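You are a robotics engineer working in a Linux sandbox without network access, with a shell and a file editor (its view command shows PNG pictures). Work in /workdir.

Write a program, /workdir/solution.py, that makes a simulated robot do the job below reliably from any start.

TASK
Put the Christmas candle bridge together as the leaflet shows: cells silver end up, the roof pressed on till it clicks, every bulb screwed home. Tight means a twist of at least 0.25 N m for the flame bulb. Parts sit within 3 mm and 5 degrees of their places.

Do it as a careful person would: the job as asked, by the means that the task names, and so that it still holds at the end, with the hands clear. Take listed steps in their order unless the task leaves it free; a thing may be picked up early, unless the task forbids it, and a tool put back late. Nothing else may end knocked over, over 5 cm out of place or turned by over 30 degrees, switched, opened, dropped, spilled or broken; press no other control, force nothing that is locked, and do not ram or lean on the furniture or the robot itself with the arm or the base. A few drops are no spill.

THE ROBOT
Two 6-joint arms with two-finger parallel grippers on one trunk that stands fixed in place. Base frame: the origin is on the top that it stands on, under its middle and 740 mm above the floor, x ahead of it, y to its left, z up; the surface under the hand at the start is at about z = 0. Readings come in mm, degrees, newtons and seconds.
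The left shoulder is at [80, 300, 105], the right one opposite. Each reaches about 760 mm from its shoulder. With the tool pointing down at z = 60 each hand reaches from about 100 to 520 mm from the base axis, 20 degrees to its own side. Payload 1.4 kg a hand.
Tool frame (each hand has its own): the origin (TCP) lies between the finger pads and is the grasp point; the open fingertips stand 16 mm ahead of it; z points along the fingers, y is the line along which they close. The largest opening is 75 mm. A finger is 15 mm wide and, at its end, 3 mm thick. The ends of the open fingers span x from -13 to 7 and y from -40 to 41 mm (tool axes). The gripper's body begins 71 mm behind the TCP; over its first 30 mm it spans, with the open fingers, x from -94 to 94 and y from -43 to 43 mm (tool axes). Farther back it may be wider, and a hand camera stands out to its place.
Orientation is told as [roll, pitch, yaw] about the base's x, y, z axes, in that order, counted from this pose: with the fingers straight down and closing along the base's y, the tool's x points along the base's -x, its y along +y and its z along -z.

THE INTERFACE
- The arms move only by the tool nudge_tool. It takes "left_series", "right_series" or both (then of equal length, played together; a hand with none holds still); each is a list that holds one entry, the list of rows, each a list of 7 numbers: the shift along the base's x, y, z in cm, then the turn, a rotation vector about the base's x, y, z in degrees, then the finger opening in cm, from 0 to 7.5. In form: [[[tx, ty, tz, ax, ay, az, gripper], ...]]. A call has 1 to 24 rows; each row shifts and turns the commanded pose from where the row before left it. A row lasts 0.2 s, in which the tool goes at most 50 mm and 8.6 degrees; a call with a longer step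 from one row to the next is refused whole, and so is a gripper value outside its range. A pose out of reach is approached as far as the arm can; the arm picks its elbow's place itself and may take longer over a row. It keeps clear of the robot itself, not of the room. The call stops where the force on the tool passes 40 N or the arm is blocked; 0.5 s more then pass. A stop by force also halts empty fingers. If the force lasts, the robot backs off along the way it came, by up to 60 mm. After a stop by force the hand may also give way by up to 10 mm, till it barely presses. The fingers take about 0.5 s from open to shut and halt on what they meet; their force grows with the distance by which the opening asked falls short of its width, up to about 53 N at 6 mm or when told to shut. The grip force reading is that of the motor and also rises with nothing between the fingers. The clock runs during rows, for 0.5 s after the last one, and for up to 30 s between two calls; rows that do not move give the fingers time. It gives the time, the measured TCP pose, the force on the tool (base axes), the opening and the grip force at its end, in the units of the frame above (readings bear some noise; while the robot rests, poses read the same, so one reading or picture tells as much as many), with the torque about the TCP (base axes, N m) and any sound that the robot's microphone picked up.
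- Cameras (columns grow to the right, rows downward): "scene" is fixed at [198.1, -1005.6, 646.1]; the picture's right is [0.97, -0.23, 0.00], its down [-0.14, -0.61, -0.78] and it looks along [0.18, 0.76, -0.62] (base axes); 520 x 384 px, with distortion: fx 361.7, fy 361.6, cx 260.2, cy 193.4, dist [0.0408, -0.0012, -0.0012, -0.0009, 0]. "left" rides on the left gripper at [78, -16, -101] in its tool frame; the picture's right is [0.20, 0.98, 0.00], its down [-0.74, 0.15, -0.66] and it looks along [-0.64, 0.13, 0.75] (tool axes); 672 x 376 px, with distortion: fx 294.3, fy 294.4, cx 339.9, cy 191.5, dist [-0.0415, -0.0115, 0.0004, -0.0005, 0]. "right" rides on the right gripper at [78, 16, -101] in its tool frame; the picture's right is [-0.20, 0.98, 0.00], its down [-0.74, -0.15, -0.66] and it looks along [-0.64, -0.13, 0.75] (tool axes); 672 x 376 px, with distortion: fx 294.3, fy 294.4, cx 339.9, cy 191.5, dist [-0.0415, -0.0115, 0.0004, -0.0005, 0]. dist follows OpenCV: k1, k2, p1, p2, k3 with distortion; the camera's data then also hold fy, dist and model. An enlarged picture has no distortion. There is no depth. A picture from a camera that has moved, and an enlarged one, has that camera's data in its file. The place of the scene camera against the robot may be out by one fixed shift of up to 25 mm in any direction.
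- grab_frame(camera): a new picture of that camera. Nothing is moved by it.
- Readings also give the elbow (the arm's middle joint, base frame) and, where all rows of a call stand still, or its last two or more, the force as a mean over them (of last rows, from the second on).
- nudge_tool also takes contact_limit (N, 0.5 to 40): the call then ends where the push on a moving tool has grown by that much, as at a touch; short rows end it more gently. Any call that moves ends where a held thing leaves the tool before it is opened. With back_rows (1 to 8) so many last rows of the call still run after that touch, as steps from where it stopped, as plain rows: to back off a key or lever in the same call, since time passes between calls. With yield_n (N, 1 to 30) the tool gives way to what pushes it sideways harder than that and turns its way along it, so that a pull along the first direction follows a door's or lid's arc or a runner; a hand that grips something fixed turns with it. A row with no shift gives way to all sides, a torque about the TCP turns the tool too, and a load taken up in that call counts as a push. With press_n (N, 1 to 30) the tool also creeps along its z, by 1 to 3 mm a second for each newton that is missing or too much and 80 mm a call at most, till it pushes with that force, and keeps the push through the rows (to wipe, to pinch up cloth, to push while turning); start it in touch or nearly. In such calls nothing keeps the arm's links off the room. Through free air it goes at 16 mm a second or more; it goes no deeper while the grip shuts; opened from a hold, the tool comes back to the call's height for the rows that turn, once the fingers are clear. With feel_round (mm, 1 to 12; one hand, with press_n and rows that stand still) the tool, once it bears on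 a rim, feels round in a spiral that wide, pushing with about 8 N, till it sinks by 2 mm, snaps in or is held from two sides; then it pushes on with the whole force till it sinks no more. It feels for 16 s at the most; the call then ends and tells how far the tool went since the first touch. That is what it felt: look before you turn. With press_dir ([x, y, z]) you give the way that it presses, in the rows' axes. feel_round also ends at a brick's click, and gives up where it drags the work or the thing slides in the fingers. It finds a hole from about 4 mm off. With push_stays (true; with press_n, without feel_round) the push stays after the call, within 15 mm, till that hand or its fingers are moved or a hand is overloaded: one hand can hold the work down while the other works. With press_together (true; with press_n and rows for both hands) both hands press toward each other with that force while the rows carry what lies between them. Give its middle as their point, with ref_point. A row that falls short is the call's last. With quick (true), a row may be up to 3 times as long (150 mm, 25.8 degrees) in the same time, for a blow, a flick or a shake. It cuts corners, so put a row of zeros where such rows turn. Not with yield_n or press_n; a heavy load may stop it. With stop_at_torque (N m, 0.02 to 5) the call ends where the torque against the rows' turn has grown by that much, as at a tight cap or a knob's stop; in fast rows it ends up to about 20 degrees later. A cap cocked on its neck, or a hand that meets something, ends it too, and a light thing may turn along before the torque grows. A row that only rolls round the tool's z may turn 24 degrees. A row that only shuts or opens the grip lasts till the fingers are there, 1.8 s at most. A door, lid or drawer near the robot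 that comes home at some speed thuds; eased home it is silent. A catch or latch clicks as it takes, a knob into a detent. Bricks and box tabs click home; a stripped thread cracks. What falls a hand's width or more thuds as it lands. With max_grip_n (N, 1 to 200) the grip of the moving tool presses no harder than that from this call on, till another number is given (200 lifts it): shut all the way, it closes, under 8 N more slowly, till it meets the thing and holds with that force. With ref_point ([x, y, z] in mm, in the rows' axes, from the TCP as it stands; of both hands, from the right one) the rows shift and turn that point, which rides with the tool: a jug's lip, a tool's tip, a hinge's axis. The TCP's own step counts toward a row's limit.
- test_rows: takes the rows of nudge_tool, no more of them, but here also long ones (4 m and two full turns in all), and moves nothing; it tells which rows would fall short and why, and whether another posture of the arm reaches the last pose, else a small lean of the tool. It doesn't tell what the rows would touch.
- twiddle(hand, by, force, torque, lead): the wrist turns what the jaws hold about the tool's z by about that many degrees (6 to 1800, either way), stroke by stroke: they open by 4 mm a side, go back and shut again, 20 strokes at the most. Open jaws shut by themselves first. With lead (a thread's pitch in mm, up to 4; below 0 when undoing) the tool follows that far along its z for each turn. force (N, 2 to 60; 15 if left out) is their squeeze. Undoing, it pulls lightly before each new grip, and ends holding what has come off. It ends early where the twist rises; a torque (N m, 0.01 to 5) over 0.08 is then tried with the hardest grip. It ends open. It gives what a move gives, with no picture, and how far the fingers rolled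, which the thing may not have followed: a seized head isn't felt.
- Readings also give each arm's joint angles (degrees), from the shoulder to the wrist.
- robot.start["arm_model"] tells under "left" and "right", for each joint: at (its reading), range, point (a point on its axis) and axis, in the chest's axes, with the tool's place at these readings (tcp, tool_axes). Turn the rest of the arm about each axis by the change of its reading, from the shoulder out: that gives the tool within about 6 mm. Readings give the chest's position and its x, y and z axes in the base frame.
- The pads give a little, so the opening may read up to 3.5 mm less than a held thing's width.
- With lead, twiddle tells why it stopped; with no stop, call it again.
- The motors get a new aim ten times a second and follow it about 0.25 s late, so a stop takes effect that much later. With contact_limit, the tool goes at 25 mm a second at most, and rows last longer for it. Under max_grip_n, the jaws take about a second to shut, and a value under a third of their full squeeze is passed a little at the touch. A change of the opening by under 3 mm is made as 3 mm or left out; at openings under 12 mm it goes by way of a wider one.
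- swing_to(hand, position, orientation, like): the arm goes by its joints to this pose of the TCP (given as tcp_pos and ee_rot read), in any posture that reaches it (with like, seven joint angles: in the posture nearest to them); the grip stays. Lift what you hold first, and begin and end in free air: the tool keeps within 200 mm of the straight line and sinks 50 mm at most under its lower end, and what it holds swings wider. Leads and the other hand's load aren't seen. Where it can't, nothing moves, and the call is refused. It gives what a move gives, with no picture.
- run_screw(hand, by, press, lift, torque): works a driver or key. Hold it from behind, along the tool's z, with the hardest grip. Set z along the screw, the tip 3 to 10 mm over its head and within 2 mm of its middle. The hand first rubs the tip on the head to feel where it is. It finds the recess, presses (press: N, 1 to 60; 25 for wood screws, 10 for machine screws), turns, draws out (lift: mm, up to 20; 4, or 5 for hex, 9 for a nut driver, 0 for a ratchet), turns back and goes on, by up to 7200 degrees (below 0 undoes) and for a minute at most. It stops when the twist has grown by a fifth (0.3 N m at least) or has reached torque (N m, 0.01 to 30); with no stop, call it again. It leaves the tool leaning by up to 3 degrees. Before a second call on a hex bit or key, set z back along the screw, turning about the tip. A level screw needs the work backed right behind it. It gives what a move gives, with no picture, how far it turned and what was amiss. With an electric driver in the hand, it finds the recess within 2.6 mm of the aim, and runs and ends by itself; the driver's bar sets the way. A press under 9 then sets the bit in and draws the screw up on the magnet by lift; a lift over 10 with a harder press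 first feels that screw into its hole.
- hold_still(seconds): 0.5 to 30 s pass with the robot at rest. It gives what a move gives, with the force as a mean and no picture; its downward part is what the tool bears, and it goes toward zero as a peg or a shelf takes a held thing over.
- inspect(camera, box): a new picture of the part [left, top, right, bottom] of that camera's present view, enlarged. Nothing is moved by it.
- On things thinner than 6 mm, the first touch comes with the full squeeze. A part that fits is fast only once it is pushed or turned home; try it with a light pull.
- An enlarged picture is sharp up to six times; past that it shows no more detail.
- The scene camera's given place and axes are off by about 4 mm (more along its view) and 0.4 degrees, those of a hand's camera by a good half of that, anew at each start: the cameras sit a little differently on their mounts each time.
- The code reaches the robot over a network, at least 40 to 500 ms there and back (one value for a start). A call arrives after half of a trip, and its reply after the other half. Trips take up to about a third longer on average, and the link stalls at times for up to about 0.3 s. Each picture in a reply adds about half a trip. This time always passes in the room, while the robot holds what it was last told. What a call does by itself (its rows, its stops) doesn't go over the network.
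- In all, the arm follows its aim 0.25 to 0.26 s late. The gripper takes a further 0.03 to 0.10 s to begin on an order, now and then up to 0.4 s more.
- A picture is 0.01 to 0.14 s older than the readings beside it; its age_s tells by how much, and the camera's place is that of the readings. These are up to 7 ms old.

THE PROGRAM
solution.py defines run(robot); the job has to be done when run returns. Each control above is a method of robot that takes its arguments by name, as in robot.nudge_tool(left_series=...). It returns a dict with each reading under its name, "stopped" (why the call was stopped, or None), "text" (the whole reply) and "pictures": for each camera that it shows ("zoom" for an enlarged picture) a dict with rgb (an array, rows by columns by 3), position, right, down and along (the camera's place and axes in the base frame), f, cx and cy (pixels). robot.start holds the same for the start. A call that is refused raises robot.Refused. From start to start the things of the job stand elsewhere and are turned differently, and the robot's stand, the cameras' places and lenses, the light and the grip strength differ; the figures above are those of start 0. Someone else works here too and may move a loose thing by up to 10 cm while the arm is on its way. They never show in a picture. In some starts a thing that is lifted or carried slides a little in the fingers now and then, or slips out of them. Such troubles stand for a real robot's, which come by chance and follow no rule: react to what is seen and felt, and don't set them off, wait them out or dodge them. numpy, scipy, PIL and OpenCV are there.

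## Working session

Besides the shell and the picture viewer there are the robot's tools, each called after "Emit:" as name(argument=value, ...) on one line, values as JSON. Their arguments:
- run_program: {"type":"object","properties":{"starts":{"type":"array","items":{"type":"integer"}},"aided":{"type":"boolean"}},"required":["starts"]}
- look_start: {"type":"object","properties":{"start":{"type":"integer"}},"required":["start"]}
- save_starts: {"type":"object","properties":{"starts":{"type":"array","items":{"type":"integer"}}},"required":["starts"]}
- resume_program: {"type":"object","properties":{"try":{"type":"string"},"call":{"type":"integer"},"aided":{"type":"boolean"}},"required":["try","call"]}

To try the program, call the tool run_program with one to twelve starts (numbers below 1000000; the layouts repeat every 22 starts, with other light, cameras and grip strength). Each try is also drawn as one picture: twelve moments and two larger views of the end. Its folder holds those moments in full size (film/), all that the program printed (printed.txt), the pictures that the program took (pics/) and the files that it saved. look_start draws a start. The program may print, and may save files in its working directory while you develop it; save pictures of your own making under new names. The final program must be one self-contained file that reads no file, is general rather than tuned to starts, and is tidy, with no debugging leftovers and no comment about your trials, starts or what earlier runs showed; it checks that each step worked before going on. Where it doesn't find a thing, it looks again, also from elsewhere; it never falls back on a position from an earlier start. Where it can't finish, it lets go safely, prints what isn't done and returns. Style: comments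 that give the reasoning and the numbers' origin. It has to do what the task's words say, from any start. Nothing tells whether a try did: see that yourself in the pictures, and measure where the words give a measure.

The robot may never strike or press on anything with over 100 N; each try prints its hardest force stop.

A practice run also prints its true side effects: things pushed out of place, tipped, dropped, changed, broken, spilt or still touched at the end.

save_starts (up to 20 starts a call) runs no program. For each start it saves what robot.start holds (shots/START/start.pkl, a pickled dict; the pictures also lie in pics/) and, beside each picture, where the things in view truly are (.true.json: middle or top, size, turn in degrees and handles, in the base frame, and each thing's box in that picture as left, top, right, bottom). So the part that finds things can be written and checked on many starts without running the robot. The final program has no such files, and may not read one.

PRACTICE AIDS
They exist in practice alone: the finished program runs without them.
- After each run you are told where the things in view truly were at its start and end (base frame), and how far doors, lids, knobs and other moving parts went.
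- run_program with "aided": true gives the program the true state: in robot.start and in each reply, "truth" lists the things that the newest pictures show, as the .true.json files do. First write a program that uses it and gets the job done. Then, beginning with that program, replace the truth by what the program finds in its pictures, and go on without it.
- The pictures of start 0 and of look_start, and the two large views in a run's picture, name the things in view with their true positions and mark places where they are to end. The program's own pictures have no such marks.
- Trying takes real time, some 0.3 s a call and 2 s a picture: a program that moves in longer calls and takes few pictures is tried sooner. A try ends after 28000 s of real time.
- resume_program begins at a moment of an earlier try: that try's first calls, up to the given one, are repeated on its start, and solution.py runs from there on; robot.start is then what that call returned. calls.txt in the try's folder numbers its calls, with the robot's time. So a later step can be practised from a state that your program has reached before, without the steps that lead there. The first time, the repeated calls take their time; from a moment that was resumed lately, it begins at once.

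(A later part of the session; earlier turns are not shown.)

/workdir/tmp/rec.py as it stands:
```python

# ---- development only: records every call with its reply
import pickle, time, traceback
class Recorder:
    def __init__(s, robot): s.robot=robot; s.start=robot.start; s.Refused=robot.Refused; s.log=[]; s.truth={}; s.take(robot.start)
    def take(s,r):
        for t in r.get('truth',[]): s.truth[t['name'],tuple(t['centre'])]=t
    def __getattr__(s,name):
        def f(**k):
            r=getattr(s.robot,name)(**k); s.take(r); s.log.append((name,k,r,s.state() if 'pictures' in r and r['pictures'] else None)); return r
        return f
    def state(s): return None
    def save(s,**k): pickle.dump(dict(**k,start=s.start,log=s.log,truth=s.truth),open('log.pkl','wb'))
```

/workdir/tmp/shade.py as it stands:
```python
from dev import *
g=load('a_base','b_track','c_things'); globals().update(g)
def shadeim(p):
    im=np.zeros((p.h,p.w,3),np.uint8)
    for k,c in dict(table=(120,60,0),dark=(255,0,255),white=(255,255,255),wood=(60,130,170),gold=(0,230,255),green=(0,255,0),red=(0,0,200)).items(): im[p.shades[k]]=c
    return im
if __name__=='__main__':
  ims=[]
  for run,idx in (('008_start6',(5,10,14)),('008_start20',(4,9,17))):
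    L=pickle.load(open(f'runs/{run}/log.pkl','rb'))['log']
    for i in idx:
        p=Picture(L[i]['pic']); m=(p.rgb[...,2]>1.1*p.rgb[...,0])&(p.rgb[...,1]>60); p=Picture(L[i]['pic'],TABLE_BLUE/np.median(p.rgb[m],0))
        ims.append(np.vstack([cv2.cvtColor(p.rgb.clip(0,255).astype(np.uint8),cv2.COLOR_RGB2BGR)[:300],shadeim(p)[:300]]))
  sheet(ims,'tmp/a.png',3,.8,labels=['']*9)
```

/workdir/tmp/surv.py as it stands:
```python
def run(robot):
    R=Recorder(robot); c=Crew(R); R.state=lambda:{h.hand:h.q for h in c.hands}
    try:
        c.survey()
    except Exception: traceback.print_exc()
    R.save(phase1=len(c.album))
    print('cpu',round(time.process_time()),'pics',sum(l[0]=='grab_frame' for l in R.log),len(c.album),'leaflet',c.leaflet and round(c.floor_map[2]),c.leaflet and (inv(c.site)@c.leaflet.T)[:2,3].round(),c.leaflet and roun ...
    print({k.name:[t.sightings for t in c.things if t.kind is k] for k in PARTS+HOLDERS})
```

```bash
cd /workdir && ls && wc -l src/*.py tmp/rec.py tmp/rs.py tmp/surv.py
```

```text
__pycache__
build.sh
dev.py
kin.py
old
pics
py
runs
shapefit.py
shots
solution.py
src
start0
tmp
tools.py
truth.py
  179 src/a_base.py
  358 src/b_track.py
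  104 src/c_things.py
  143 src/d_belief.py
  138 src/e_room.py
  136 src/f_move.py
  249 src/g_scene.py
  223 src/h_crew.py
   13 tmp/rec.py
   62 tmp/rs.py
    8 tmp/surv.py
 1613 total
```

```bash
cd /workdir && cat src/a_base.py src/c_things.py
```

```text
import copy
import functools
import math

import cv2
import numpy as np
from scipy.spatial import ConvexHull
from scipy.spatial.transform import Rotation

cv2.setNumThreads(1)
HANDS = ("left", "right")
EX, EY, EZ = np.eye(3)
DEG = math.pi / 180


# ---------------------------------------------------------------- geometry (mm, radians)

def rot(v):
    """The rotation matrix of a rotation vector, or a stack of them."""
    v = np.asarray(v, float)
    return cv2.Rodrigues(v)[0] if v.ndim == 1 else Rotation.from_rotvec(v).as_matrix()


def rotvec(R):
    """The rotation vector of R; written out because OpenCV rounds tiny turns to nothing."""
    v = np.array([R[2, 1] - R[1, 2], R[0, 2] - R[2, 0], R[1, 0] - R[0, 1]]) / 2
    s, c = np.linalg.norm(v), (np.trace(R) - 1) / 2
    if c < -0.9:
        return cv2.Rodrigues(np.ascontiguousarray(R))[0].ravel()
    return v * (math.atan2(s, c) / s if s > 1e-9 else 1.0)


def pose(p=(0, 0, 0), R=np.eye(3)):
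    """A 4 x 4 pose, or a stack of them."""
    p = np.asarray(p, float)
    T = np.zeros(np.broadcast_shapes(p.shape[:-1], R.shape[:-2]) + (4, 4))
    T[..., :3, :3], T[..., :3, 3], T[..., 3, 3] = R, p, 1.0
    return T


def inv(T):
    R = np.swapaxes(T[..., :3, :3], -1, -2)
    return pose(-(R @ T[..., :3, 3:])[..., 0], R)


def apply(T, X):
    """Points carried by a pose; a stack of poses gives a stack of point sets."""
    X = np.asarray(X, float) @ np.swapaxes(T[..., :3, :3], -1, -2)
    return X + (T[:3, 3] if T.ndim == 2 else T[..., None, :3, 3])


def unit(v):
    v = np.asarray(v, float)
    return v / np.maximum(np.linalg.norm(v, axis=-1, keepdims=True), 1e-12)


def norm(v):
    return float(np.linalg.norm(v))


def cross(a, b):
    return a[..., [1, 2, 0]] * b[..., [2, 0, 1]] - a[..., [2, 0, 1]] * b[..., [1, 2, 0]]


def angle(a, b):
    return math.atan2(norm(cross(a, b)), float(np.dot(a, b)))


def wrap(a):
    return (a + math.pi) % (2 * math.pi) - math.pi


def turn_between(a, b):
    """The smallest rotation that takes direction a to direction b."""
    n = cross(a, b)
    if norm(n) < 1e-9:
        n = cross(a, EX if abs(a[0]) < 0.9 else EY)
    return rot(unit(n) * angle(a, b))


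def shifted(T, d):
    return pose(T[..., :3, 3] + d, T[..., :3, :3])


def turned(T, v, about):
    """T turned by the rotation vector v about a point."""
    return pose(about, rot(v)) @ shifted(T, -np.asarray(about))


def moved(T, step):
    """T shifted by step[:3] and turned about its own origin by step[3:]."""
    return pose(T[:3, 3] + step[:3], rot(step[3:]) @ T[:3, :3])


def gap(A, B):
    """The step that leads from pose A to pose B."""
    return np.concatenate([B[:3, 3] - A[:3, 3], rotvec(B[:3, :3] @ A[:3, :3].T)])


def on_table(x, y, yaw=0.0):
    return pose((x, y, 0), rot(EZ * yaw))


def yaw_of(T):
    return math.atan2(T[1, 0], T[0, 0])


DOWN = np.diag([-1.0, 1.0, -1.0])


def tool_axes(heading, lean=0.0):
    """Tool axes: the hand's camera looks toward `heading`, and the fingers lean that way from straight down."""
    return rot(np.multiply.outer(heading, EZ)) @ rot(np.multiply.outer(lean, -EY)) @ DOWN


def read_pose(reply, hand):
    roll, pitch, yaw = np.radians(reply[hand + "_ee_rot"])
    return pose(reply[hand + "_tcp_pos"], rot(EZ * yaw) @ rot(EY * pitch) @ rot(EX * roll) @ DOWN)


# ---------------------------------------------------------------- kinematics

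class Chain:
    """One arm's kinematics. The link lengths are those of robot.start["arm_model"] folded back to zero angles.

    Its third joint never moves and is left out. All methods also take stacks."""
    SHOULDER, UPPER, FORE, WRIST, REACH, OFFSET = 20.0, 264.0, (-60.0, 245.0), 74.0, 166.3, 44.0

    def __init__(self, start, hand):
        model = start["arm_model"][hand]
        self.sign = 1.0 if hand == "right" else -1.0
        self.foot = np.array([*model["point"][0][:2], start["chest position"][2]]).round()
        self.limits = np.radians(np.delete(np.array(model["range"], float), 2, axis=0))

    def frames(self, q):
        """The tool's pose, and a point on and the direction of each joint's axis."""
        s, q = self.sign, np.asarray(q)[..., None]
        q1, q2, q3, q4, q5, q6 = (q[..., k, :] for k in range(6))
        out, n = np.cos(q1) * EX + s * np.sin(q1) * EY, np.cos(q1) * EY - s * np.sin(q1) * EX

        def tipped(a):
            return out * np.sin(a) + EZ * np.cos(a), out * np.cos(a) - EZ * np.sin(a)

        shoulder = self.foot + self.SHOULDER * out
        elbow = shoulder + self.UPPER * tipped(q2)[0]
        u, v = tipped(q2 + q3)
        wrist = elbow + self.FORE[1] * u + self.FORE[0] * v
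        u, v = tipped(q2 + q3 + q4)
        centre = wrist + self.WRIST * u
        z = u * np.sin(q5) + s * n * np.cos(q5)
        w = cross(z, v)
        x, y = v * np.cos(q6) + s * w * np.sin(q6), w * np.cos(q6) - s * v * np.sin(q6)
        return (pose(centre + self.REACH * z + self.OFFSET * x, np.stack([x, y, z], -1)),
                np.stack([self.foot + 0 * n, shoulder, elbow, wrist, centre, centre], -2),
                np.stack([s * EZ + 0 * n, n, n, n, s * v, s * z], -2))

    def forward(self, q):
        return self.frames(q)[0]

    def inverse(self, T):
        """Joint angles with the elbow up; NaN where the wrist cannot get there. Limits are not checked."""
        s = self.sign
        x, y, z = (T[..., :3, k] for k in range(3))
        centre = T[..., :3, 3] - self.REACH * z - self.OFFSET * x - self.foot
        q1 = np.arctan2(centre[..., 1], centre[..., 0])
        c, d = np.cos(q1), np.sin(q1)
        z_out, z_across = z[..., 0] * c + z[..., 1] * d, z[..., 1] * c - z[..., 0] * d
        pitch = np.arctan2(z_out, z[..., 2]) % (2 * math.pi)
        q5 = np.arctan2(np.hypot(z_out, z[..., 2]), s * z_across)
        r = np.hypot(centre[..., 0], centre[..., 1]) - self.WRIST * np.sin(pitch) - self.SHOULDER
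        h = centre[..., 2] - self.WRIST * np.cos(pitch)
        fore = math.hypot(*self.FORE)
        bend = (r * r + h * h - self.UPPER ** 2 - fore ** 2) / (2 * self.UPPER * fore)
        bend = np.arccos(np.where(np.abs(bend) <= 1, bend, np.nan))
        q2 = np.arctan2(r, h) - np.arctan2(fore * np.sin(bend), self.UPPER + fore * np.cos(bend))
        q3 = bend - math.atan2(*self.FORE)
        v = np.stack([c * np.cos(pitch), d * np.cos(pitch), -np.sin(pitch)], -1)
        q6 = s * np.arctan2(-(y * v).sum(-1), (x * v).sum(-1))
        return np.stack([s * q1, q2, q3, wrap(pitch - q2 - q3), q5, q6], -1)


# ---------------------------------------------------------------- the things (sizes fitted to enlarged pictures, mm)

class Kind:
    """A kind of thing, with its origin in the middle of its foot and z up its axis.

    pieces are what it shows, prisms what it takes up, and shade its colour class. Each rest is a way that it can lie
    on the table: a pose, and the turn about the upright after which it looks the same again (0: it is round)."""

    def __init__(self, name, count, shade, pieces, prisms, rests, width=0.0):
        self.name, self.count, self.shade, self.pieces, self.prisms = name, count, shade, pieces, prisms
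        self.rests, self.width, self.seats = rests, width, ()
        self.body = [s for s in pieces if s.colour == pieces[0].colour]
        corners = np.vstack([s.corners for s in pieces])
        self.low, self.high = corners.min(0), corners.max(0)
        self.centre, self.radius = (self.low + self.high) / 2, norm(self.high - self.low) / 2
        rng, body = np.random.default_rng(0), pieces[0]
        self.face = np.prod(np.sort(np.ptp(body.corners, axis=0))[1:])
        a, b = body.corners[rng.integers(len(body.corners), size=(2, 48))]
        self.inside = body.centre + 0.85 * (a + rng.random((48, 1)) * (b - a) - body.centre)

    def balls_at(self, T):
        """Balls that fill it out when it is carried at the pose T."""
        size = self.high - self.low
        r = size.min() / 2
        counts = np.ceil((size - 2 * r) / r - 0.1).astype(int) + 1
        X = np.stack(np.meshgrid(*map(np.linspace, self.low + r, self.high - r, counts)), -1).reshape(-1, 3)
        if self.rests[0][1] == 0 and size[0] > size[2]:
            X = ring(size[0] / 2 - r, r, 12)
        return np.c_[apply(T, X), np.full(len(X), r * 1.1)]


def lying(radius):
    return pose((0, 0, radius), rot(EY * math.pi / 2))


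def holder(name, half, height, seats, more, prisms=()):
    lo, hi = (-half[0], -half[1], 0), (*half, height)
    kind = Kind(name, 1, "wood", [block(lo, hi, "wood", 1), *more], [slab(lo, hi), *prisms], [(pose(), math.pi)])
    kind.seats = seats
    return kind


# The bridge's axes: origin on the table under the middle post, x away from the cottage, y along the row.
STEPS = [np.array([0.0, 72.0 * k, 86.9 - 24.0 * abs(k)]) for k in range(-2, 3)]
POST, PLATE_TOP, EAVES, LIP = 65.9, 16.7, 44.3, 50.9
COTTAGE = np.array([-69.8, 0, 0])
CELL_HOLES = [COTTAGE + (0, y, LIP) for y in (-16, 16)]

RED_PARTS = [block((-97, -189, 0), (29, 189, PLATE_TOP), "red", 1.5)] + [
    block((-23.3, y - 35.4, 13), (23.3, y + 35.4, z), "red", 1.5) for _, y, z in STEPS]
WHITE_PARTS = [block(COTTAGE + (-20.8, -33.9, PLATE_TOP), COTTAGE + (20.8, 33.9, EAVES), "white"),
               block(COTTAGE + (-17.4, -30.2, EAVES), COTTAGE + (17.4, 30.2, LIP), "white")]
BRIDGE = Kind("bridge", 1, "red",
              RED_PARTS + WHITE_PARTS + [lathe([(7, 0), (7, POST)], "dark", s) for s in STEPS]
              + [Rim(s + EZ * POST, 5.5, "dark") for s in STEPS] + [Rim(c, 7.6, "dark") for c in CELL_HOLES],
              [slab(s.corners.min(0), s.corners.max(0)) for s in RED_PARTS + WHITE_PARTS]
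              + [rod(7, s, s + EZ * POST) for s in STEPS], [(pose(), 2 * math.pi)])

CELL = Kind("cell", 2, "green", [lathe([(6.75, 0), (6.75, 33.4)], "green"), lathe([(6.95, 33.4), (6.95, 48.3)], "silver")],
            [rod(7, (0, 0, 0), (0, 0, 50))], [(pose(), 0), (lying(7), 2 * math.pi)], 14)
ROOF = Kind("roof", 1, "dark",
            [Solid([(x, y, z) for x, z in ((-21.2, 0), (21.2, 0), (-21.2, 24.3), (21.2, 24.3), (0, 40.7))
                    for y in (-34.2, 34.2)], "dark")],
            [slab((-21.2, -34.2, 0), (21.2, 34.2, 29)), slab((-13, -34.2, 0), (13, 34.2, 41))], [(pose(), math.pi)], 42)
DISH = Kind("dish", 5, "warm", [lathe([(20.65, 0), (20.65, 10.8)], "yellow")], [rod(21, (0, 0, 0), (0, 0, 12))],
            [(pose(), 0)], 42)
SLEEVE = Kind("sleeve", 5, "white",
              [lathe([(10.8, 0), (10.8, 61.2)], "white"), Rim((0, 0, 61.2), 7.7, "dark"), Rim((0, 0, 0), 7.7, "dark", -1)],
              [rod(11, (0, 0, 0), (0, 0, 62))], [(pose(), 0), (lying(11), math.pi)], 22)
BULB = Kind("bulb", 5, "warm",
            [lathe([(7.3, 9.6), (9.7, 13.8), (10.3, 20), (10.3, 27.7), (7.8, 37.6), (1.3, 54)], "yellow"),
             lathe([(4.4, 0.5), (4.4, 9.6)])],
            [rod(4.5, (0, 0, 0), (0, 0, 54)), rod(10.4, (0, 0, 10), (0, 0, 33)), rod(8.5, (0, 0, 33), (0, 0, 44))],
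            [(lying(10.3), 2 * math.pi)], 21)
PARTS = (CELL, ROOF, DISH, SLEEVE, BULB)

ROW = 47.8 * np.arange(-2, 3)
HOLDERS = (holder("bulb strip", (22, 119), 17.8, [(BULB, (0, y, 9)) for y in ROW], [Rim((0, y, 17.8), 4.9, "dark") for y in ROW]),
           holder("peg strip", (21.4, 119), 11.8, [(SLEEVE, (0, y, 12)) for y in ROW],
                  [lathe([(6.4, 11.8), (6.4, 33.1)], "wood", (0, y, 0)) for y in ROW], [rod(6.5, (0, y, 0), (0, y, 33.5)) for y in ROW]),
           holder("cell block", (19.9, 42), 22.1, [(CELL, (0, y, 5)) for y in (-21, 21)],
                  [Rim((0, y, 22.1), 7.7, "dark") for y in (-21, 21)]))

# The leaflet stands like a tent; its origin is in the middle of the front edge. Sizes include 8 mm to spare.
LEAFLET = Kind("leaflet", 1, "white", [Solid([(x, y, z) for x, z in ((-8, 0), (148, 273), (160, 273), (260, 0))
                                             for y in (-221, 221)])],
               [(pose((0, 0, 0), rot(EY * 30 * DEG)) @ T, half, r) for T, half, r in [slab((-7, -221, -10), (60, 221, 312))]]
               + [slab((120, -221, 0), (260, 221, 200))], [(pose(), 2 * math.pi)])
TABLE = np.array([(-470, -690), (350, 690)])  # in the bridge's axes; a wall stands behind its far edge

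# A finger's sections: z, the x of its two edges, and the y of its two faces counted from the pad.
FINGER = np.array([(16, 6.5, -5.6, -0.1, 2.9), (-10.1, 7, -27.3, 0.5, 6.8), (-53.9, 8, -55.3, 2.8, 24), (-70, 8.4, -72, 2, 24)])
CARRIAGE = [block((-94, -46, -100), (16, 46, -66))]


def fingers(opening):
    pieces = []
    for side in (-1, 1):
        cuts = [[(x, side * (opening / 2 + y), z) for x in (near, far) for y in (inner, outer)]
                for z, near, far, inner, outer in FINGER]
        pieces += [Solid(cuts[0] + cuts[1], "dark"), Solid(cuts[1] + cuts[2] + cuts[3], "dark")]
    return pieces
```

```bash
cd /workdir && cat src/b_track.py src/d_belief.py
```

```text
# ---------------------------------------------------------------- shapes

class Solid:
    """A convex piece of a thing: corners for its outline, faces for what it hides."""

    def __init__(self, corners, colour=None, coarse=None):
        self.corners, self.colour = np.array(corners, float), colour
        faces = ConvexHull(self.corners if coarse is None else coarse).equations
        self.faces = np.unique(faces.round(4), axis=0)
        self.centre = (self.corners.min(0) + self.corners.max(0)) / 2
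        self.radius = np.linalg.norm(self.corners - self.centre, axis=1).max()

    def entry(self, eye, rays):
        """After how many of its own lengths each ray from the eye enters this solid; infinite if it passes by."""
        rate, room = rays @ self.faces[:, :3].T, -(self.faces[:, :3] @ eye + self.faces[:, 3])
        t = room / np.where(np.abs(rate) < 1e-9, 1e-9, rate)
        enter, leave = np.where(rate < 0, t, 0).max(1), np.where(rate >= 0, t, np.inf).min(1)
        return np.where(enter < leave, enter, np.inf)

    def hides(self, eye, X):
        """Which points lie behind this solid by more than 1 mm, seen from the eye."""
        return self.entry(eye, X - eye) < 1 - 1.0 / np.linalg.norm(X - eye, axis=1)

    def distance(self, X):
        """A lower bound of the points' distance from the solid; below zero inside."""
        return (X @ self.faces[:, :3].T + self.faces[:, 3]).max(-1)


class Rim:
    """The round mouth of a hole, seen from the side that `facing` points to along z."""

    def __init__(self, centre, radius, colour, facing=1):
        self.centre, self.radius, self.colour, self.facing = np.array(centre, float), radius, colour, facing
        self.corners = ring(radius, 0, 32) + centre


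def slab(lo, hi):
    """A box to keep clear of: its pose, half sizes and the radius of its upright edges."""
    lo, hi = np.array(lo, float), np.array(hi, float)
    return pose((lo + hi) / 2), (hi - lo) / 2 - (2, 2, 0), 2.0


def rod(radius, a, b):
    a, b = np.array(a, float), np.array(b, float)
    return pose((a + b) / 2, turn_between(EZ, b - a)), EZ * norm(b - a) / 2, radius


def ring(radius, z, n):
    a = np.arange(n) * 2 * math.pi / n
    return np.c_[radius * np.cos(a), radius * np.sin(a), np.full(n, float(z))]


def lathe(profile, colour=None, at=(0, 0, 0)):
    """A turned solid from (radius, z) pairs."""
    fine, coarse = (np.vstack([ring(r, z, n) for r, z in profile]) + at for n in (40, 12))
    return Solid(fine, colour, coarse)


def block(lo, hi, colour=None, bevel=0.0):
    lo, hi = np.array(lo, float), np.array(hi, float)
    signs = np.array([[i, j, k] for i in (-1, 1) for j in (-1, 1) for k in (-1, 1)])
    sharp = (lo + hi) / 2 + signs * (hi - lo) / 2
    if not bevel:
        return Solid(sharp, colour)
    fan = np.array([unit([i, j, k]) for i in (0, 1) for j in (0, 1) for k in (0, 1) if i + j + k])
    return Solid(np.vstack([c + bevel * s * (fan - 1) for c, s in zip(sharp, signs)]), colour, sharp)


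# ---------------------------------------------------------------- pictures

def feature(rgb, colour):
    """A measure that is higher on a thing of this colour than on what surrounds it; ratios, so light matters little."""
    r, g, b = rgb[..., 0] + 4, rgb[..., 1] + 4, rgb[..., 2] + 4
    if colour == "red":
        return np.clip((1 - np.maximum(g, b) / r - 0.3) / 0.3, 0, 1)
    if colour == "dark":
        return -np.log(np.maximum(np.maximum(r, g), b))
    if colour == "white":
        return np.log(np.minimum(np.minimum(r, g), b)) - 3 * np.clip(b / r - 1, 0, 0.3)
    if colour == "yellow":
        return np.clip((1 - b / g - 0.05) / 0.6, -0.2, 1)
    if colour == "wood":
        return np.clip((1 - b / g + 0.15) / 0.45, 0, 1)
    if colour == "green":
        return np.clip((1 - r / g - 0.15) / 0.4, 0, 1)
    return -np.clip(np.abs(np.log(b / r)) / 0.35, 0, 1.5)


HAND_FOCUS, TABLE_BLUE = 294.3, np.array([107.0, 130.0, 151.0])


def balance(data):
    """Gains that take out a camera's cast and brightness; the bluest fifth of what is not dark is the table."""
    rgb = data["rgb"][::3, ::3].reshape(-1, 3) + 1.0
    rgb = rgb[rgb[:, 1] > 60]
    blue = np.log(rgb[:, 2] / rgb[:, 0])
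    return TABLE_BLUE / np.median(rgb[np.abs(blue - np.percentile(blue, 85)) < 0.07], 0)


class Picture:
    """An undistorted picture; T is the camera's pose (right, down, along) as well as it is known."""
    maps = {}

    def __init__(self, data, gains=(1, 1, 1)):
        rgb = np.ascontiguousarray(data["rgb"])
        self.h, self.w = rgb.shape[:2]
        self.f, self.c = float(data["f"]), np.array([data["cx"], data["cy"]], float)
        if "dist" in data:
            key = (self.w, self.f, *self.c, *data["dist"])
            if key not in self.maps:
                K, flat = ([[self.f, 0, self.c[0]], [0, fy, self.c[1]], [0, 0, 1]] for fy in (data["fy"], self.f))
                self.maps[key] = cv2.initUndistortRectifyMap(np.array(K), np.array(data["dist"], float), None,
                                                             np.array(flat), (self.w, self.h), cv2.CV_32FC1)
            rgb = cv2.remap(rgb, *self.maps[key], cv2.INTER_CUBIC, borderMode=cv2.BORDER_REPLICATE)
            self.c -= 0.64  # so that whole and enlarged pictures of one view lie on each other
        self.rgb = rgb * np.array(gains, np.float32)
        u, _, v = np.linalg.svd(np.array([data["right"], data["down"], data["along"]], float).T)
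        self.given = pose(data["position"], u @ v)
        self.T = self.given
        self.covered = np.zeros((self.h, self.w), np.uint8)

    def pixels(self, C):
        return self.c + self.f * C[..., :2] / np.maximum(C[..., 2:], 1.0)

    def project(self, X):
        return self.pixels(apply(inv(self.T), X))

    def scale(self, X):
        """Pixels to a millimetre at the point X."""
        return self.f / max((X - self.T[:3, 3]) @ self.T[:3, 2], 0.5 * norm(X - self.T[:3, 3]), 1.0)

    def window(self, uv, half, scale):
        """A square part of this view to draw in, and the affine map that leads there."""
        view, corner = copy.copy(self), np.round(uv - half)
        view.f, view.c = self.f * scale, (self.c - corner) * scale
        view.w = view.h = int(2 * half * scale) + 1
        return view, np.c_[np.eye(2), -corner] * scale

    def rays(self, uv):
        d = (np.asarray(uv, float) - self.c) / self.f
        return np.concatenate([d, np.ones_like(d[..., :1])], -1) @ self.T[:3, :3].T

    def on_level(self, uv, z):
        d = self.rays(uv)
        return self.T[:3, 3] + d * (z - self.T[2, 3]) / np.minimum(d[..., 2:], -1e-3)

    def shows(self, uv, border=3):
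        """Which pixels lie in the picture and are not covered by the hand's own fingers."""
        u, v = np.round(uv[..., 0]).astype(int), np.round(uv[..., 1]).astype(int)
        ok = (u >= border) & (v >= border) & (u < self.w - border) & (v < self.h - border)
        return ok & (self.covered[np.clip(v, 0, self.h - 1), np.clip(u, 0, self.w - 1)] == 0)

    def outline(self, corners, T):
        """The outline of a convex solid at pose T, as points in the camera's axes; None if it is out of sight."""
        C = apply(inv(self.T) @ T, corners)
        near = 0.3 * np.linalg.norm(C, axis=1).min() + 1
        front = C[:, 2] > near
        if front.sum() < 3:
            return None
        if not front.all():
            a, b = C[front][::1 + front.sum() // 30, None], C[~front][None, ::1 + (~front).sum() // 30]
            cut = a + (b - a) * (a[..., 2:] - near) / (a[..., 2:] - b[..., 2:])
            C = np.vstack([C[front], cut.reshape(-1, 3)])
        uv = self.pixels(C)
        if (uv.max(0) < 0).any() or (uv.min(0) > (self.w, self.h)).any():
            return None
        return C[cv2.convexHull(uv.astype(np.float32), returnPoints=False).ravel()]

    def paint(self, mask, solids, T, value=1, margin=0):
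        for s in solids:
            C = self.outline(s.corners, T) if isinstance(s, Solid) else None
            if C is not None:
                uv = self.pixels(C).clip(-8e3, 8e3) + margin
                cv2.fillConvexPoly(mask, np.round(uv * 8).astype(np.int32), value, shift=3)
        return mask

    def blank(self):
        return np.zeros((self.h, self.w), np.uint8)

    def grown(self, mask, by):
        """The mask made wider by so many pixels of a whole picture, or narrower if that is below zero."""
        kernel = cv2.getStructuringElement(cv2.MORPH_ELLIPSE, (2 * round(abs(by) * self.f / HAND_FOCUS) + 1,) * 2)
        return (cv2.dilate if by > 0 else cv2.erode)(mask.astype(np.uint8), kernel)

    def shades(self):
        """Which pixels have the colour of each kind of thing, after the table's blue was balanced to TABLE_BLUE."""
        r, g, b = np.moveaxis(cv2.GaussianBlur(self.rgb, (0, 0), 0.7) + 4, -1, 0)
        red = np.maximum(g, b) < 0.62 * r
        green = (r + b < 1.76 * g) & (r < 0.8 * g) & (b < 1.08 * g)
        gold = (b < 0.56 * g) & ~red & (r > 0.85 * g)
        wood = (b < 0.82 * g) & ~gold & ~red & (r > g)
        return dict(red=red, green=green, gold=gold, wood=wood, warm=gold | wood | (red & (b < 0.6 * g)),
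                    table=(b > 1.25 * r) & ~green & (g > 60), white=(b > 0.87 * r) & (b < 1.17 * r) & (g > 72),
                    dark=(b > r) & (b < 1.32 * r) & (g < 105))


# ---------------------------------------------------------------- fitting a model's edges to pictures

def edge_points(pic, pieces, T, others, spacing):
    """Points (thing's axes), outward normals (picture) and colours of the edges that the camera can see."""
    to_thing = inv(T) @ pic.T
    eye = to_thing[:3, 3]
    found, polygons = [], {}
    for k, s in enumerate(pieces):
        if isinstance(s, Rim) and s.facing * unit(eye - s.centre)[2] < 0.25:
            continue
        C = pic.outline(s.corners, T) if s.colour else None
        if C is None or len(C) < 3:
            continue
        uv = pic.pixels(C)
        if isinstance(s, Solid):
            polygons[k] = uv
        side = np.roll(uv, -1, 0) - uv
        length = np.linalg.norm(side, axis=1) + 1e-9
        ends = np.cumsum(length)
        at = np.arange(spacing / 2, ends[-1], min(spacing, ends[-1] / 16))
        i = np.searchsorted(ends, at)
        j = (i + 1) % len(C)
        t = (1 - (ends[i] - at) / length[i])[:, None]
        t = t * C[i, 2:] / (t * C[i, 2:] + (1 - t) * C[j, 2:])
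        P, n = C[i] + t * (C[j] - C[i]), np.c_[side[i, 1], -side[i, 0]] / length[i, None]
        p = pic.pixels(P)
        ok = pic.shows(p + 2 * n) & pic.shows(p - 2 * n)
        found.append((apply(to_thing, P[ok]), p[ok], n[ok], np.full(ok.sum(), k)))
    if not found:
        return np.zeros((0, 3)), np.zeros((0, 2)), np.zeros((0, 2)), np.zeros(0, int)
    X, uv, n, owner = (np.concatenate(a) for a in zip(*found))
    keep = np.ones(len(X), bool)
    # An outline in front of another piece of its own colour does not show.
    for colour in {pieces[k].colour for k in polygons}:
        same = [k for k in polygons if pieces[k].colour == colour]
        if len(same) > 1:
            mask = pic.blank()
            for k in same:
                cv2.fillConvexPoly(mask, np.round(polygons[k].clip(-8e3, 8e3) * 8).astype(np.int32), 1, shift=3)
            u, v = np.round(uv + 2.5 * n).astype(int).clip(0, (pic.w - 1, pic.h - 1)).T
            keep &= ~(np.isin(owner, same) & (mask[v, u] > 0))
    for solids, S in [(pieces, T), *others]:
        M = inv(S) @ T
        e, Y = apply(M, eye), apply(M, X)
        rays = (Y - e) / np.linalg.norm(Y - e, axis=1)[:, None]
        for k, s in enumerate(solids):
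            if isinstance(s, Solid):
                d = s.centre - e
                near = keep & (d @ d - (rays @ d) ** 2 < s.radius ** 2)
                if solids is pieces:
                    near &= owner != k
                if near.any():
                    keep[near] = ~s.hides(e, Y[near])
    return X[keep], uv[keep], n[keep], owner[keep]


def find_edges(pic, uv, n, colours, reach):
    """For each point, how far along its normal the colour's edge lies, and whether one was found."""
    steps = np.arange(-reach - 3, reach + 4)
    at = (uv[:, None] + steps[None, :, None] * n[:, None]).astype(np.float32)
    along = np.c_[-n[:, 1], n[:, 0]].astype(np.float32)[:, None]
    rgb = sum(cv2.remap(pic.rgb, at + k * along, None, cv2.INTER_LINEAR, borderMode=cv2.BORDER_REPLICATE)
              for k in (-1, 0, 1)) / 3
    F = np.zeros(rgb.shape[:2], np.float32)
    for colour in set(colours):
        rows = colours == colour
        F[rows] = feature(rgb[rows], colour)
    fall = np.minimum((F[:, 1:-5] + F[:, 2:-4] - F[:, 4:-2] - F[:, 5:-1]) / 2, 0.9) + 0.05 * (F[:, 2:-4] - F[:, 4:-2])
    fall = fall * pic.shows(at[:, 5:-1]) * pic.shows(at[:, 1:-5])
    best = np.argmax(fall * (1 - 0.5 * (steps[3:-3] / (reach + 1)) ** 2), 1)
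    rows = np.arange(len(uv))
    # The share of the inner colour in the pixels across the edge places it to a fraction of a pixel.
    window = rgb[rows[:, None], best[:, None] + np.arange(7)]
    inner, outer = window[:, :2].mean(1), window[:, 5:].mean(1)
    step = inner - outer
    share = np.einsum("nkc,nc->nk", window[:, 1:6] - outer[:, None], step) / ((step * step).sum(1)[:, None] + 1e-3)
    good = (fall[rows, best] > 0.17) & (np.linalg.norm(step, axis=1) > 10)
    return best - reach - 2.5 + share.clip(-0.1, 1.1).sum(1), good


class Fit:
    """A fitted pose: info is the inverse covariance of (shift, turn about the thing's origin) in base axes."""

    def __init__(self, T, info, hits, total):
        self.T, self.info, self.hits, self.total = T, info, hits, total
        self.share = hits / max(total, 1)


def fit_edges(views, pieces, T, doubt, reaches, begin=None):
    """Move a model until its edges lie on those in the pictures.

    views holds (picture, what else stands in it); doubt is the covariance of the pose given; reaches are the search
    widths, from coarse to fine. Their unit is a pixel, or 0.2 mm if that is more: the models are no better."""
    start, prior, T = T, np.linalg.inv(doubt), T if begin is None else begin
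    names = np.array([str(s.colour) for s in pieces])
    info, hits, total = np.zeros((6, 6)), 0, 0
    for reach in reaches:
        J, miss, total = [], [], 0
        for pic, others in views:
            grain = max(1.0, 0.2 * pic.scale(T[:3, 3]))
            X, uv, n, owner = edge_points(pic, pieces, T, others, 4 * grain)
            total += len(X)
            if len(X) == 0:
                continue
            d, good = find_edges(pic, uv, n, names[owner], round(reach * grain))
            arm = X[good] @ T[:3, :3].T
            C = apply(inv(pic.T), arm + T[:3, 3])
            g = np.c_[n[good], -(n[good] * C[:, :2]).sum(1) / C[:, 2]] * pic.f / C[:, 2:] @ pic.T[:3, :3].T
            J.append(np.c_[g / grain, cross(arm, g) / grain, np.ones(len(g))])
            miss.append(d[good] / grain)
        if sum(len(m) for m in miss) < 6:
            return Fit(T, np.zeros((6, 6)), 0, total)
        J, miss = np.vstack(J), np.concatenate(miss)
        away = gap(start, T)
        move = np.zeros(7)
        for scale in np.geomspace(reach, max(0.2 * reach, 0.7), 5):
            r = miss - J @ move
            # Neighbouring edge points share their errors, so many count for little more than twenty.
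            w = 1 / (1 + (r / scale) ** 2) ** 2 / max(0.5, 0.1 * reach) ** 2 / (1 + len(r) / 20)
            # The seventh unknown lets blur move all edges in or out by half a unit, which is then not taken for depth.
            full = (J * w[:, None]).T @ J + np.diag([0] * 6 + [1 / 0.5 ** 2])
            move = np.linalg.solve(full + np.pad(prior, (0, 1)), J.T @ (w * miss) - np.r_[prior @ away, 0])
        info = full[:6, :6] - np.outer(full[:6, 6], full[6, :6]) / full[6, 6]
        T = moved(T, move[:6])
        hits = int((np.abs(miss - J @ move) < 1.3).sum())
    return Fit(T, info, hits, total)


def match_outline(pic, kind, votes, uv, extent):
    """Resting poses within `extent` pixels of uv whose outline suits the votes (1 for, -1 against), with scores up to 1.

    The best of each rest and half turn is given, best first."""
    size = kind.radius * pic.scale(pic.on_level(uv, 20))
    view, warp = pic.window(uv, 1.5 * size + extent, min(1.0, (14 + kind.radius / 6) / size))
    field = cv2.warpAffine(votes, warp, (view.w, view.h))
    trim = [s for s in kind.pieces if s not in kind.body and s.colour]
    best = {}
    for k, (rest, period) in enumerate(kind.rests):
        centre = apply(rest, kind.pieces[0].centre)
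        X = pic.on_level(uv, centre[2])
        for yaw in np.arange(0, period + 1e-3 * (period == 0), min(15 * DEG, 20 / kind.radius)):
            T = pose(X, rot(EZ * yaw)) @ shifted(rest, -centre)
            inner = view.paint(view.paint(view.blank(), kind.body, T), trim, T, 0)
            outer = cv2.dilate(inner, np.ones((3, 3), np.uint8), iterations=3)
            if inner.sum() < 8:
                continue
            u, v, w, h = cv2.boundingRect(outer)
            outer -= cv2.dilate(inner, np.ones((3, 3), np.uint8))
            stencil = (inner / inner.sum() - outer / max(outer.sum(), 1)).astype(np.float32)[v:v + h, u:u + w] / 2
            _, score, _, corner = cv2.minMaxLoc(cv2.matchTemplate(field, stencil, cv2.TM_CCORR))
            if score > best.get((k, yaw // math.pi), (0, 0))[1]:
                best[k, yaw // math.pi] = shifted(T, view.on_level(view.project(X) + corner - (u, v), centre[2]) - X), score
    return sorted(best.values(), key=lambda match: -match[1])


def spread(shift, turn, R=np.eye(3)):
    """The covariance of a pose from standard errors (mm, degrees) along the axes R."""
    B = np.kron(np.eye(2), R)
    return B @ np.diag(np.r_[np.ones(3) * shift, np.ones(3) * turn * DEG] ** 2) @ B.T


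# ---------------------------------------------------------------- what is known, and how well

class Arm(Chain):
    """An arm together with the errors of its readings, which are some millimetres and degrees.

    The errors are a pose of the foot, a pose of the camera on the wrist, and five terms for each joint: an offset,
    an eccentric encoder (sine, cosine), sag under the links' weight, and a rest that only holds nearby."""
    WEIGHTS = np.array([12.0, 10.0, 4.5, 3.5, 7.0])  # newtons; rough values do, since the sag per N m is learned
    NEARBY, NEARBY_RANGE = 0.08 * DEG, 10 * DEG
    DOUBT = np.r_[[12, 12, 8], np.radians(np.r_[[1.5] * 3, [1, 1, 1, 3, 3, 3], [0.25] * 12, [0, .1, .1, .5, .5, .5]]),
                  [NEARBY] * 6, [4, 4, 4], np.radians([1.5] * 3)]

    def __init__(self, start, hand):
        super().__init__(start, hand)
        self.hand = hand
        self.base, self.slack = pose(self.foot), np.zeros((5, 6))
        self.camera = inv(read_pose(start, hand)) @ Picture(start["pictures"][hand]).given
        self.tcp = inv(self.camera)  # the point between the pads, as the camera sees it
        self.q = self.inverse(read_pose(start, hand))

    def terms(self, q):
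        T, points, axes = self.frames(q)
        middles = np.concatenate([(points[..., 1:5, :] + points[..., 2:6, :]) / 2,
                                  points[..., 5:, :] + 70 * T[..., None, :3, 2]], -2)
        carried = np.triu(np.ones((6, 5)), -1) * self.WEIGHTS / 1000
        moments = carried @ middles - carried.sum(1)[:, None] * points
        torque = moments[..., 0] * axes[..., 1] - moments[..., 1] * axes[..., 0]
        return np.stack([np.ones_like(q), np.sin(q), np.cos(q), torque, np.ones_like(q)], -2)

    def links(self, q):
        """For joint readings q: the camera's true pose, and the joints' true points and axes."""
        T, points, axes = self.frames(q + (self.terms(q) * self.slack).sum(-2))
        B = self.base @ pose(-self.foot)
        return B @ T @ self.camera, apply(B, points), axes @ B[:3, :3].T

    def eye(self, q=None):
        return self.links(self.q if q is None else q)[0]

    def tool(self, q=None):
        return self.eye(q) @ self.tcp

    def solve(self, T):
        """The joint readings at which the tool truly stands at T; NaN where it cannot."""
        true = self.inverse(pose(self.foot) @ inv(self.base) @ T @ inv(self.camera @ self.tcp))
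        q = true - self.slack[0]
        for _ in range(2):
            q = true - (self.terms(q) * self.slack).sum(-2)
        return q

    def leeway(self, q):
        """How far the nearest joint is from its limit; the elbow counts as stretched 12 degrees before it is."""
        low = np.maximum(self.limits[:, 0], np.radians([-180, -180, 26, -180, -180, -180]))
        return np.nan_to_num(np.minimum(q - low, self.limits[:, 1] - q).min(-1), nan=-9.0)

    def effect(self, X):
        """How each error term moves a thing at X that rides with the camera."""
        eye, points, axes = self.links(self.q)

        def about(directions, origins):
            return np.vstack([cross(directions, X - origins).T, directions.T])

        joints = about(axes, points)
        return np.hstack([np.eye(6)[:, :3], about(np.eye(3), self.base[:3, 3]), *(joints * t for t in self.terms(self.q)),
                          np.vstack([eye[:3, :3], np.zeros((3, 3))]), about(eye[:3, :3].T, eye[:3, 3])])

    def amend(self, step):
        self.base = moved(self.base, step[:6])
        self.slack = self.slack + step[6:36].reshape(5, 6)
        self.camera = self.camera @ pose(step[36:39], rot(step[39:]))


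class Thing:
    """Something on the table. `holder` is the arm that carries it, and `grip` its pose in that tool's axes."""

    def __init__(self, kind, T):
        self.kind, self.T = kind, T
        self.holder = self.grip = self.place = None
        self.sightings = self.misses = 0

    def amend(self, step):
        self.T = moved(self.T, step)


class Belief:
    """A Kalman filter over the arms' errors and the things' poses: every look at a thing also calibrates the arm."""

    def __init__(self):
        self.members, self.P = [], np.zeros((0, 0))

    def add(self, member, cov):
        n = len(self.P)
        self.P = np.pad(self.P, (0, len(cov)))
        self.P[n:, n:] = cov
        member.slot = np.arange(n, len(self.P))
        self.members.append(member)

    def remove(self, member):
        if member in self.members:
            self.members.remove(member)
            self.P = np.delete(np.delete(self.P, member.slot, 0), member.slot, 1)
            for other in self.members:
                other.slot = other.slot - len(member.slot) * (other.slot[0] > member.slot[0])

    def doubt(self, member):
        return self.P[np.ix_(member.slot, member.slot)]

    def loosen(self, member, cov):
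        self.P[np.ix_(member.slot, member.slot)] += cov

    def arrive(self, arm, q):
        """The arm now reads q: what only held near its last posture fades."""
        if norm(q - arm.q) > 1e-6:
            keep = 0.97 * np.exp(-np.abs(q - arm.q) / arm.NEARBY_RANGE)
            nearby = arm.slot[30:36]
            self.P[nearby] *= keep[:, None]
            self.P[:, nearby] *= keep
            self.P[nearby, nearby] += (1 - keep ** 2) * arm.NEARBY ** 2
            arm.slack[4] *= keep
            arm.q = q

    def seen_from(self, arm, thing):
        """How the thing's pose against the arm's camera hangs on the unknowns, and that pose's covariance."""
        H = np.zeros((6, len(self.P)))
        H[:, thing.slot] = np.eye(6)
        if arm:
            H[:, arm.slot] = -arm.effect(thing.T[:3, 3])
        return H, H @ self.P @ H.T

    def absorb(self, H, S, step, info):
        """Take in a fit that began with the covariance S, moved by `step` and brought the information `info`."""
        gain = np.linalg.solve(S, H @ self.P).T
        self.P -= gain @ (S - np.linalg.inv(np.linalg.inv(S) + info)) @ gain.T
        self.P = (self.P + self.P.T) / 2
        change = gain @ step
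        for member in self.members:
            member.amend(change[member.slot])

    def pin(self, arm, thing, T, cov):
        """The thing is at T, within that covariance: in the room, or against the arm's hand if one is given."""
        H, S = self.seen_from(arm, thing)
        self.absorb(H, S, S @ np.linalg.solve(S + cov, gap(thing.T, T)), np.linalg.inv(cov))
```

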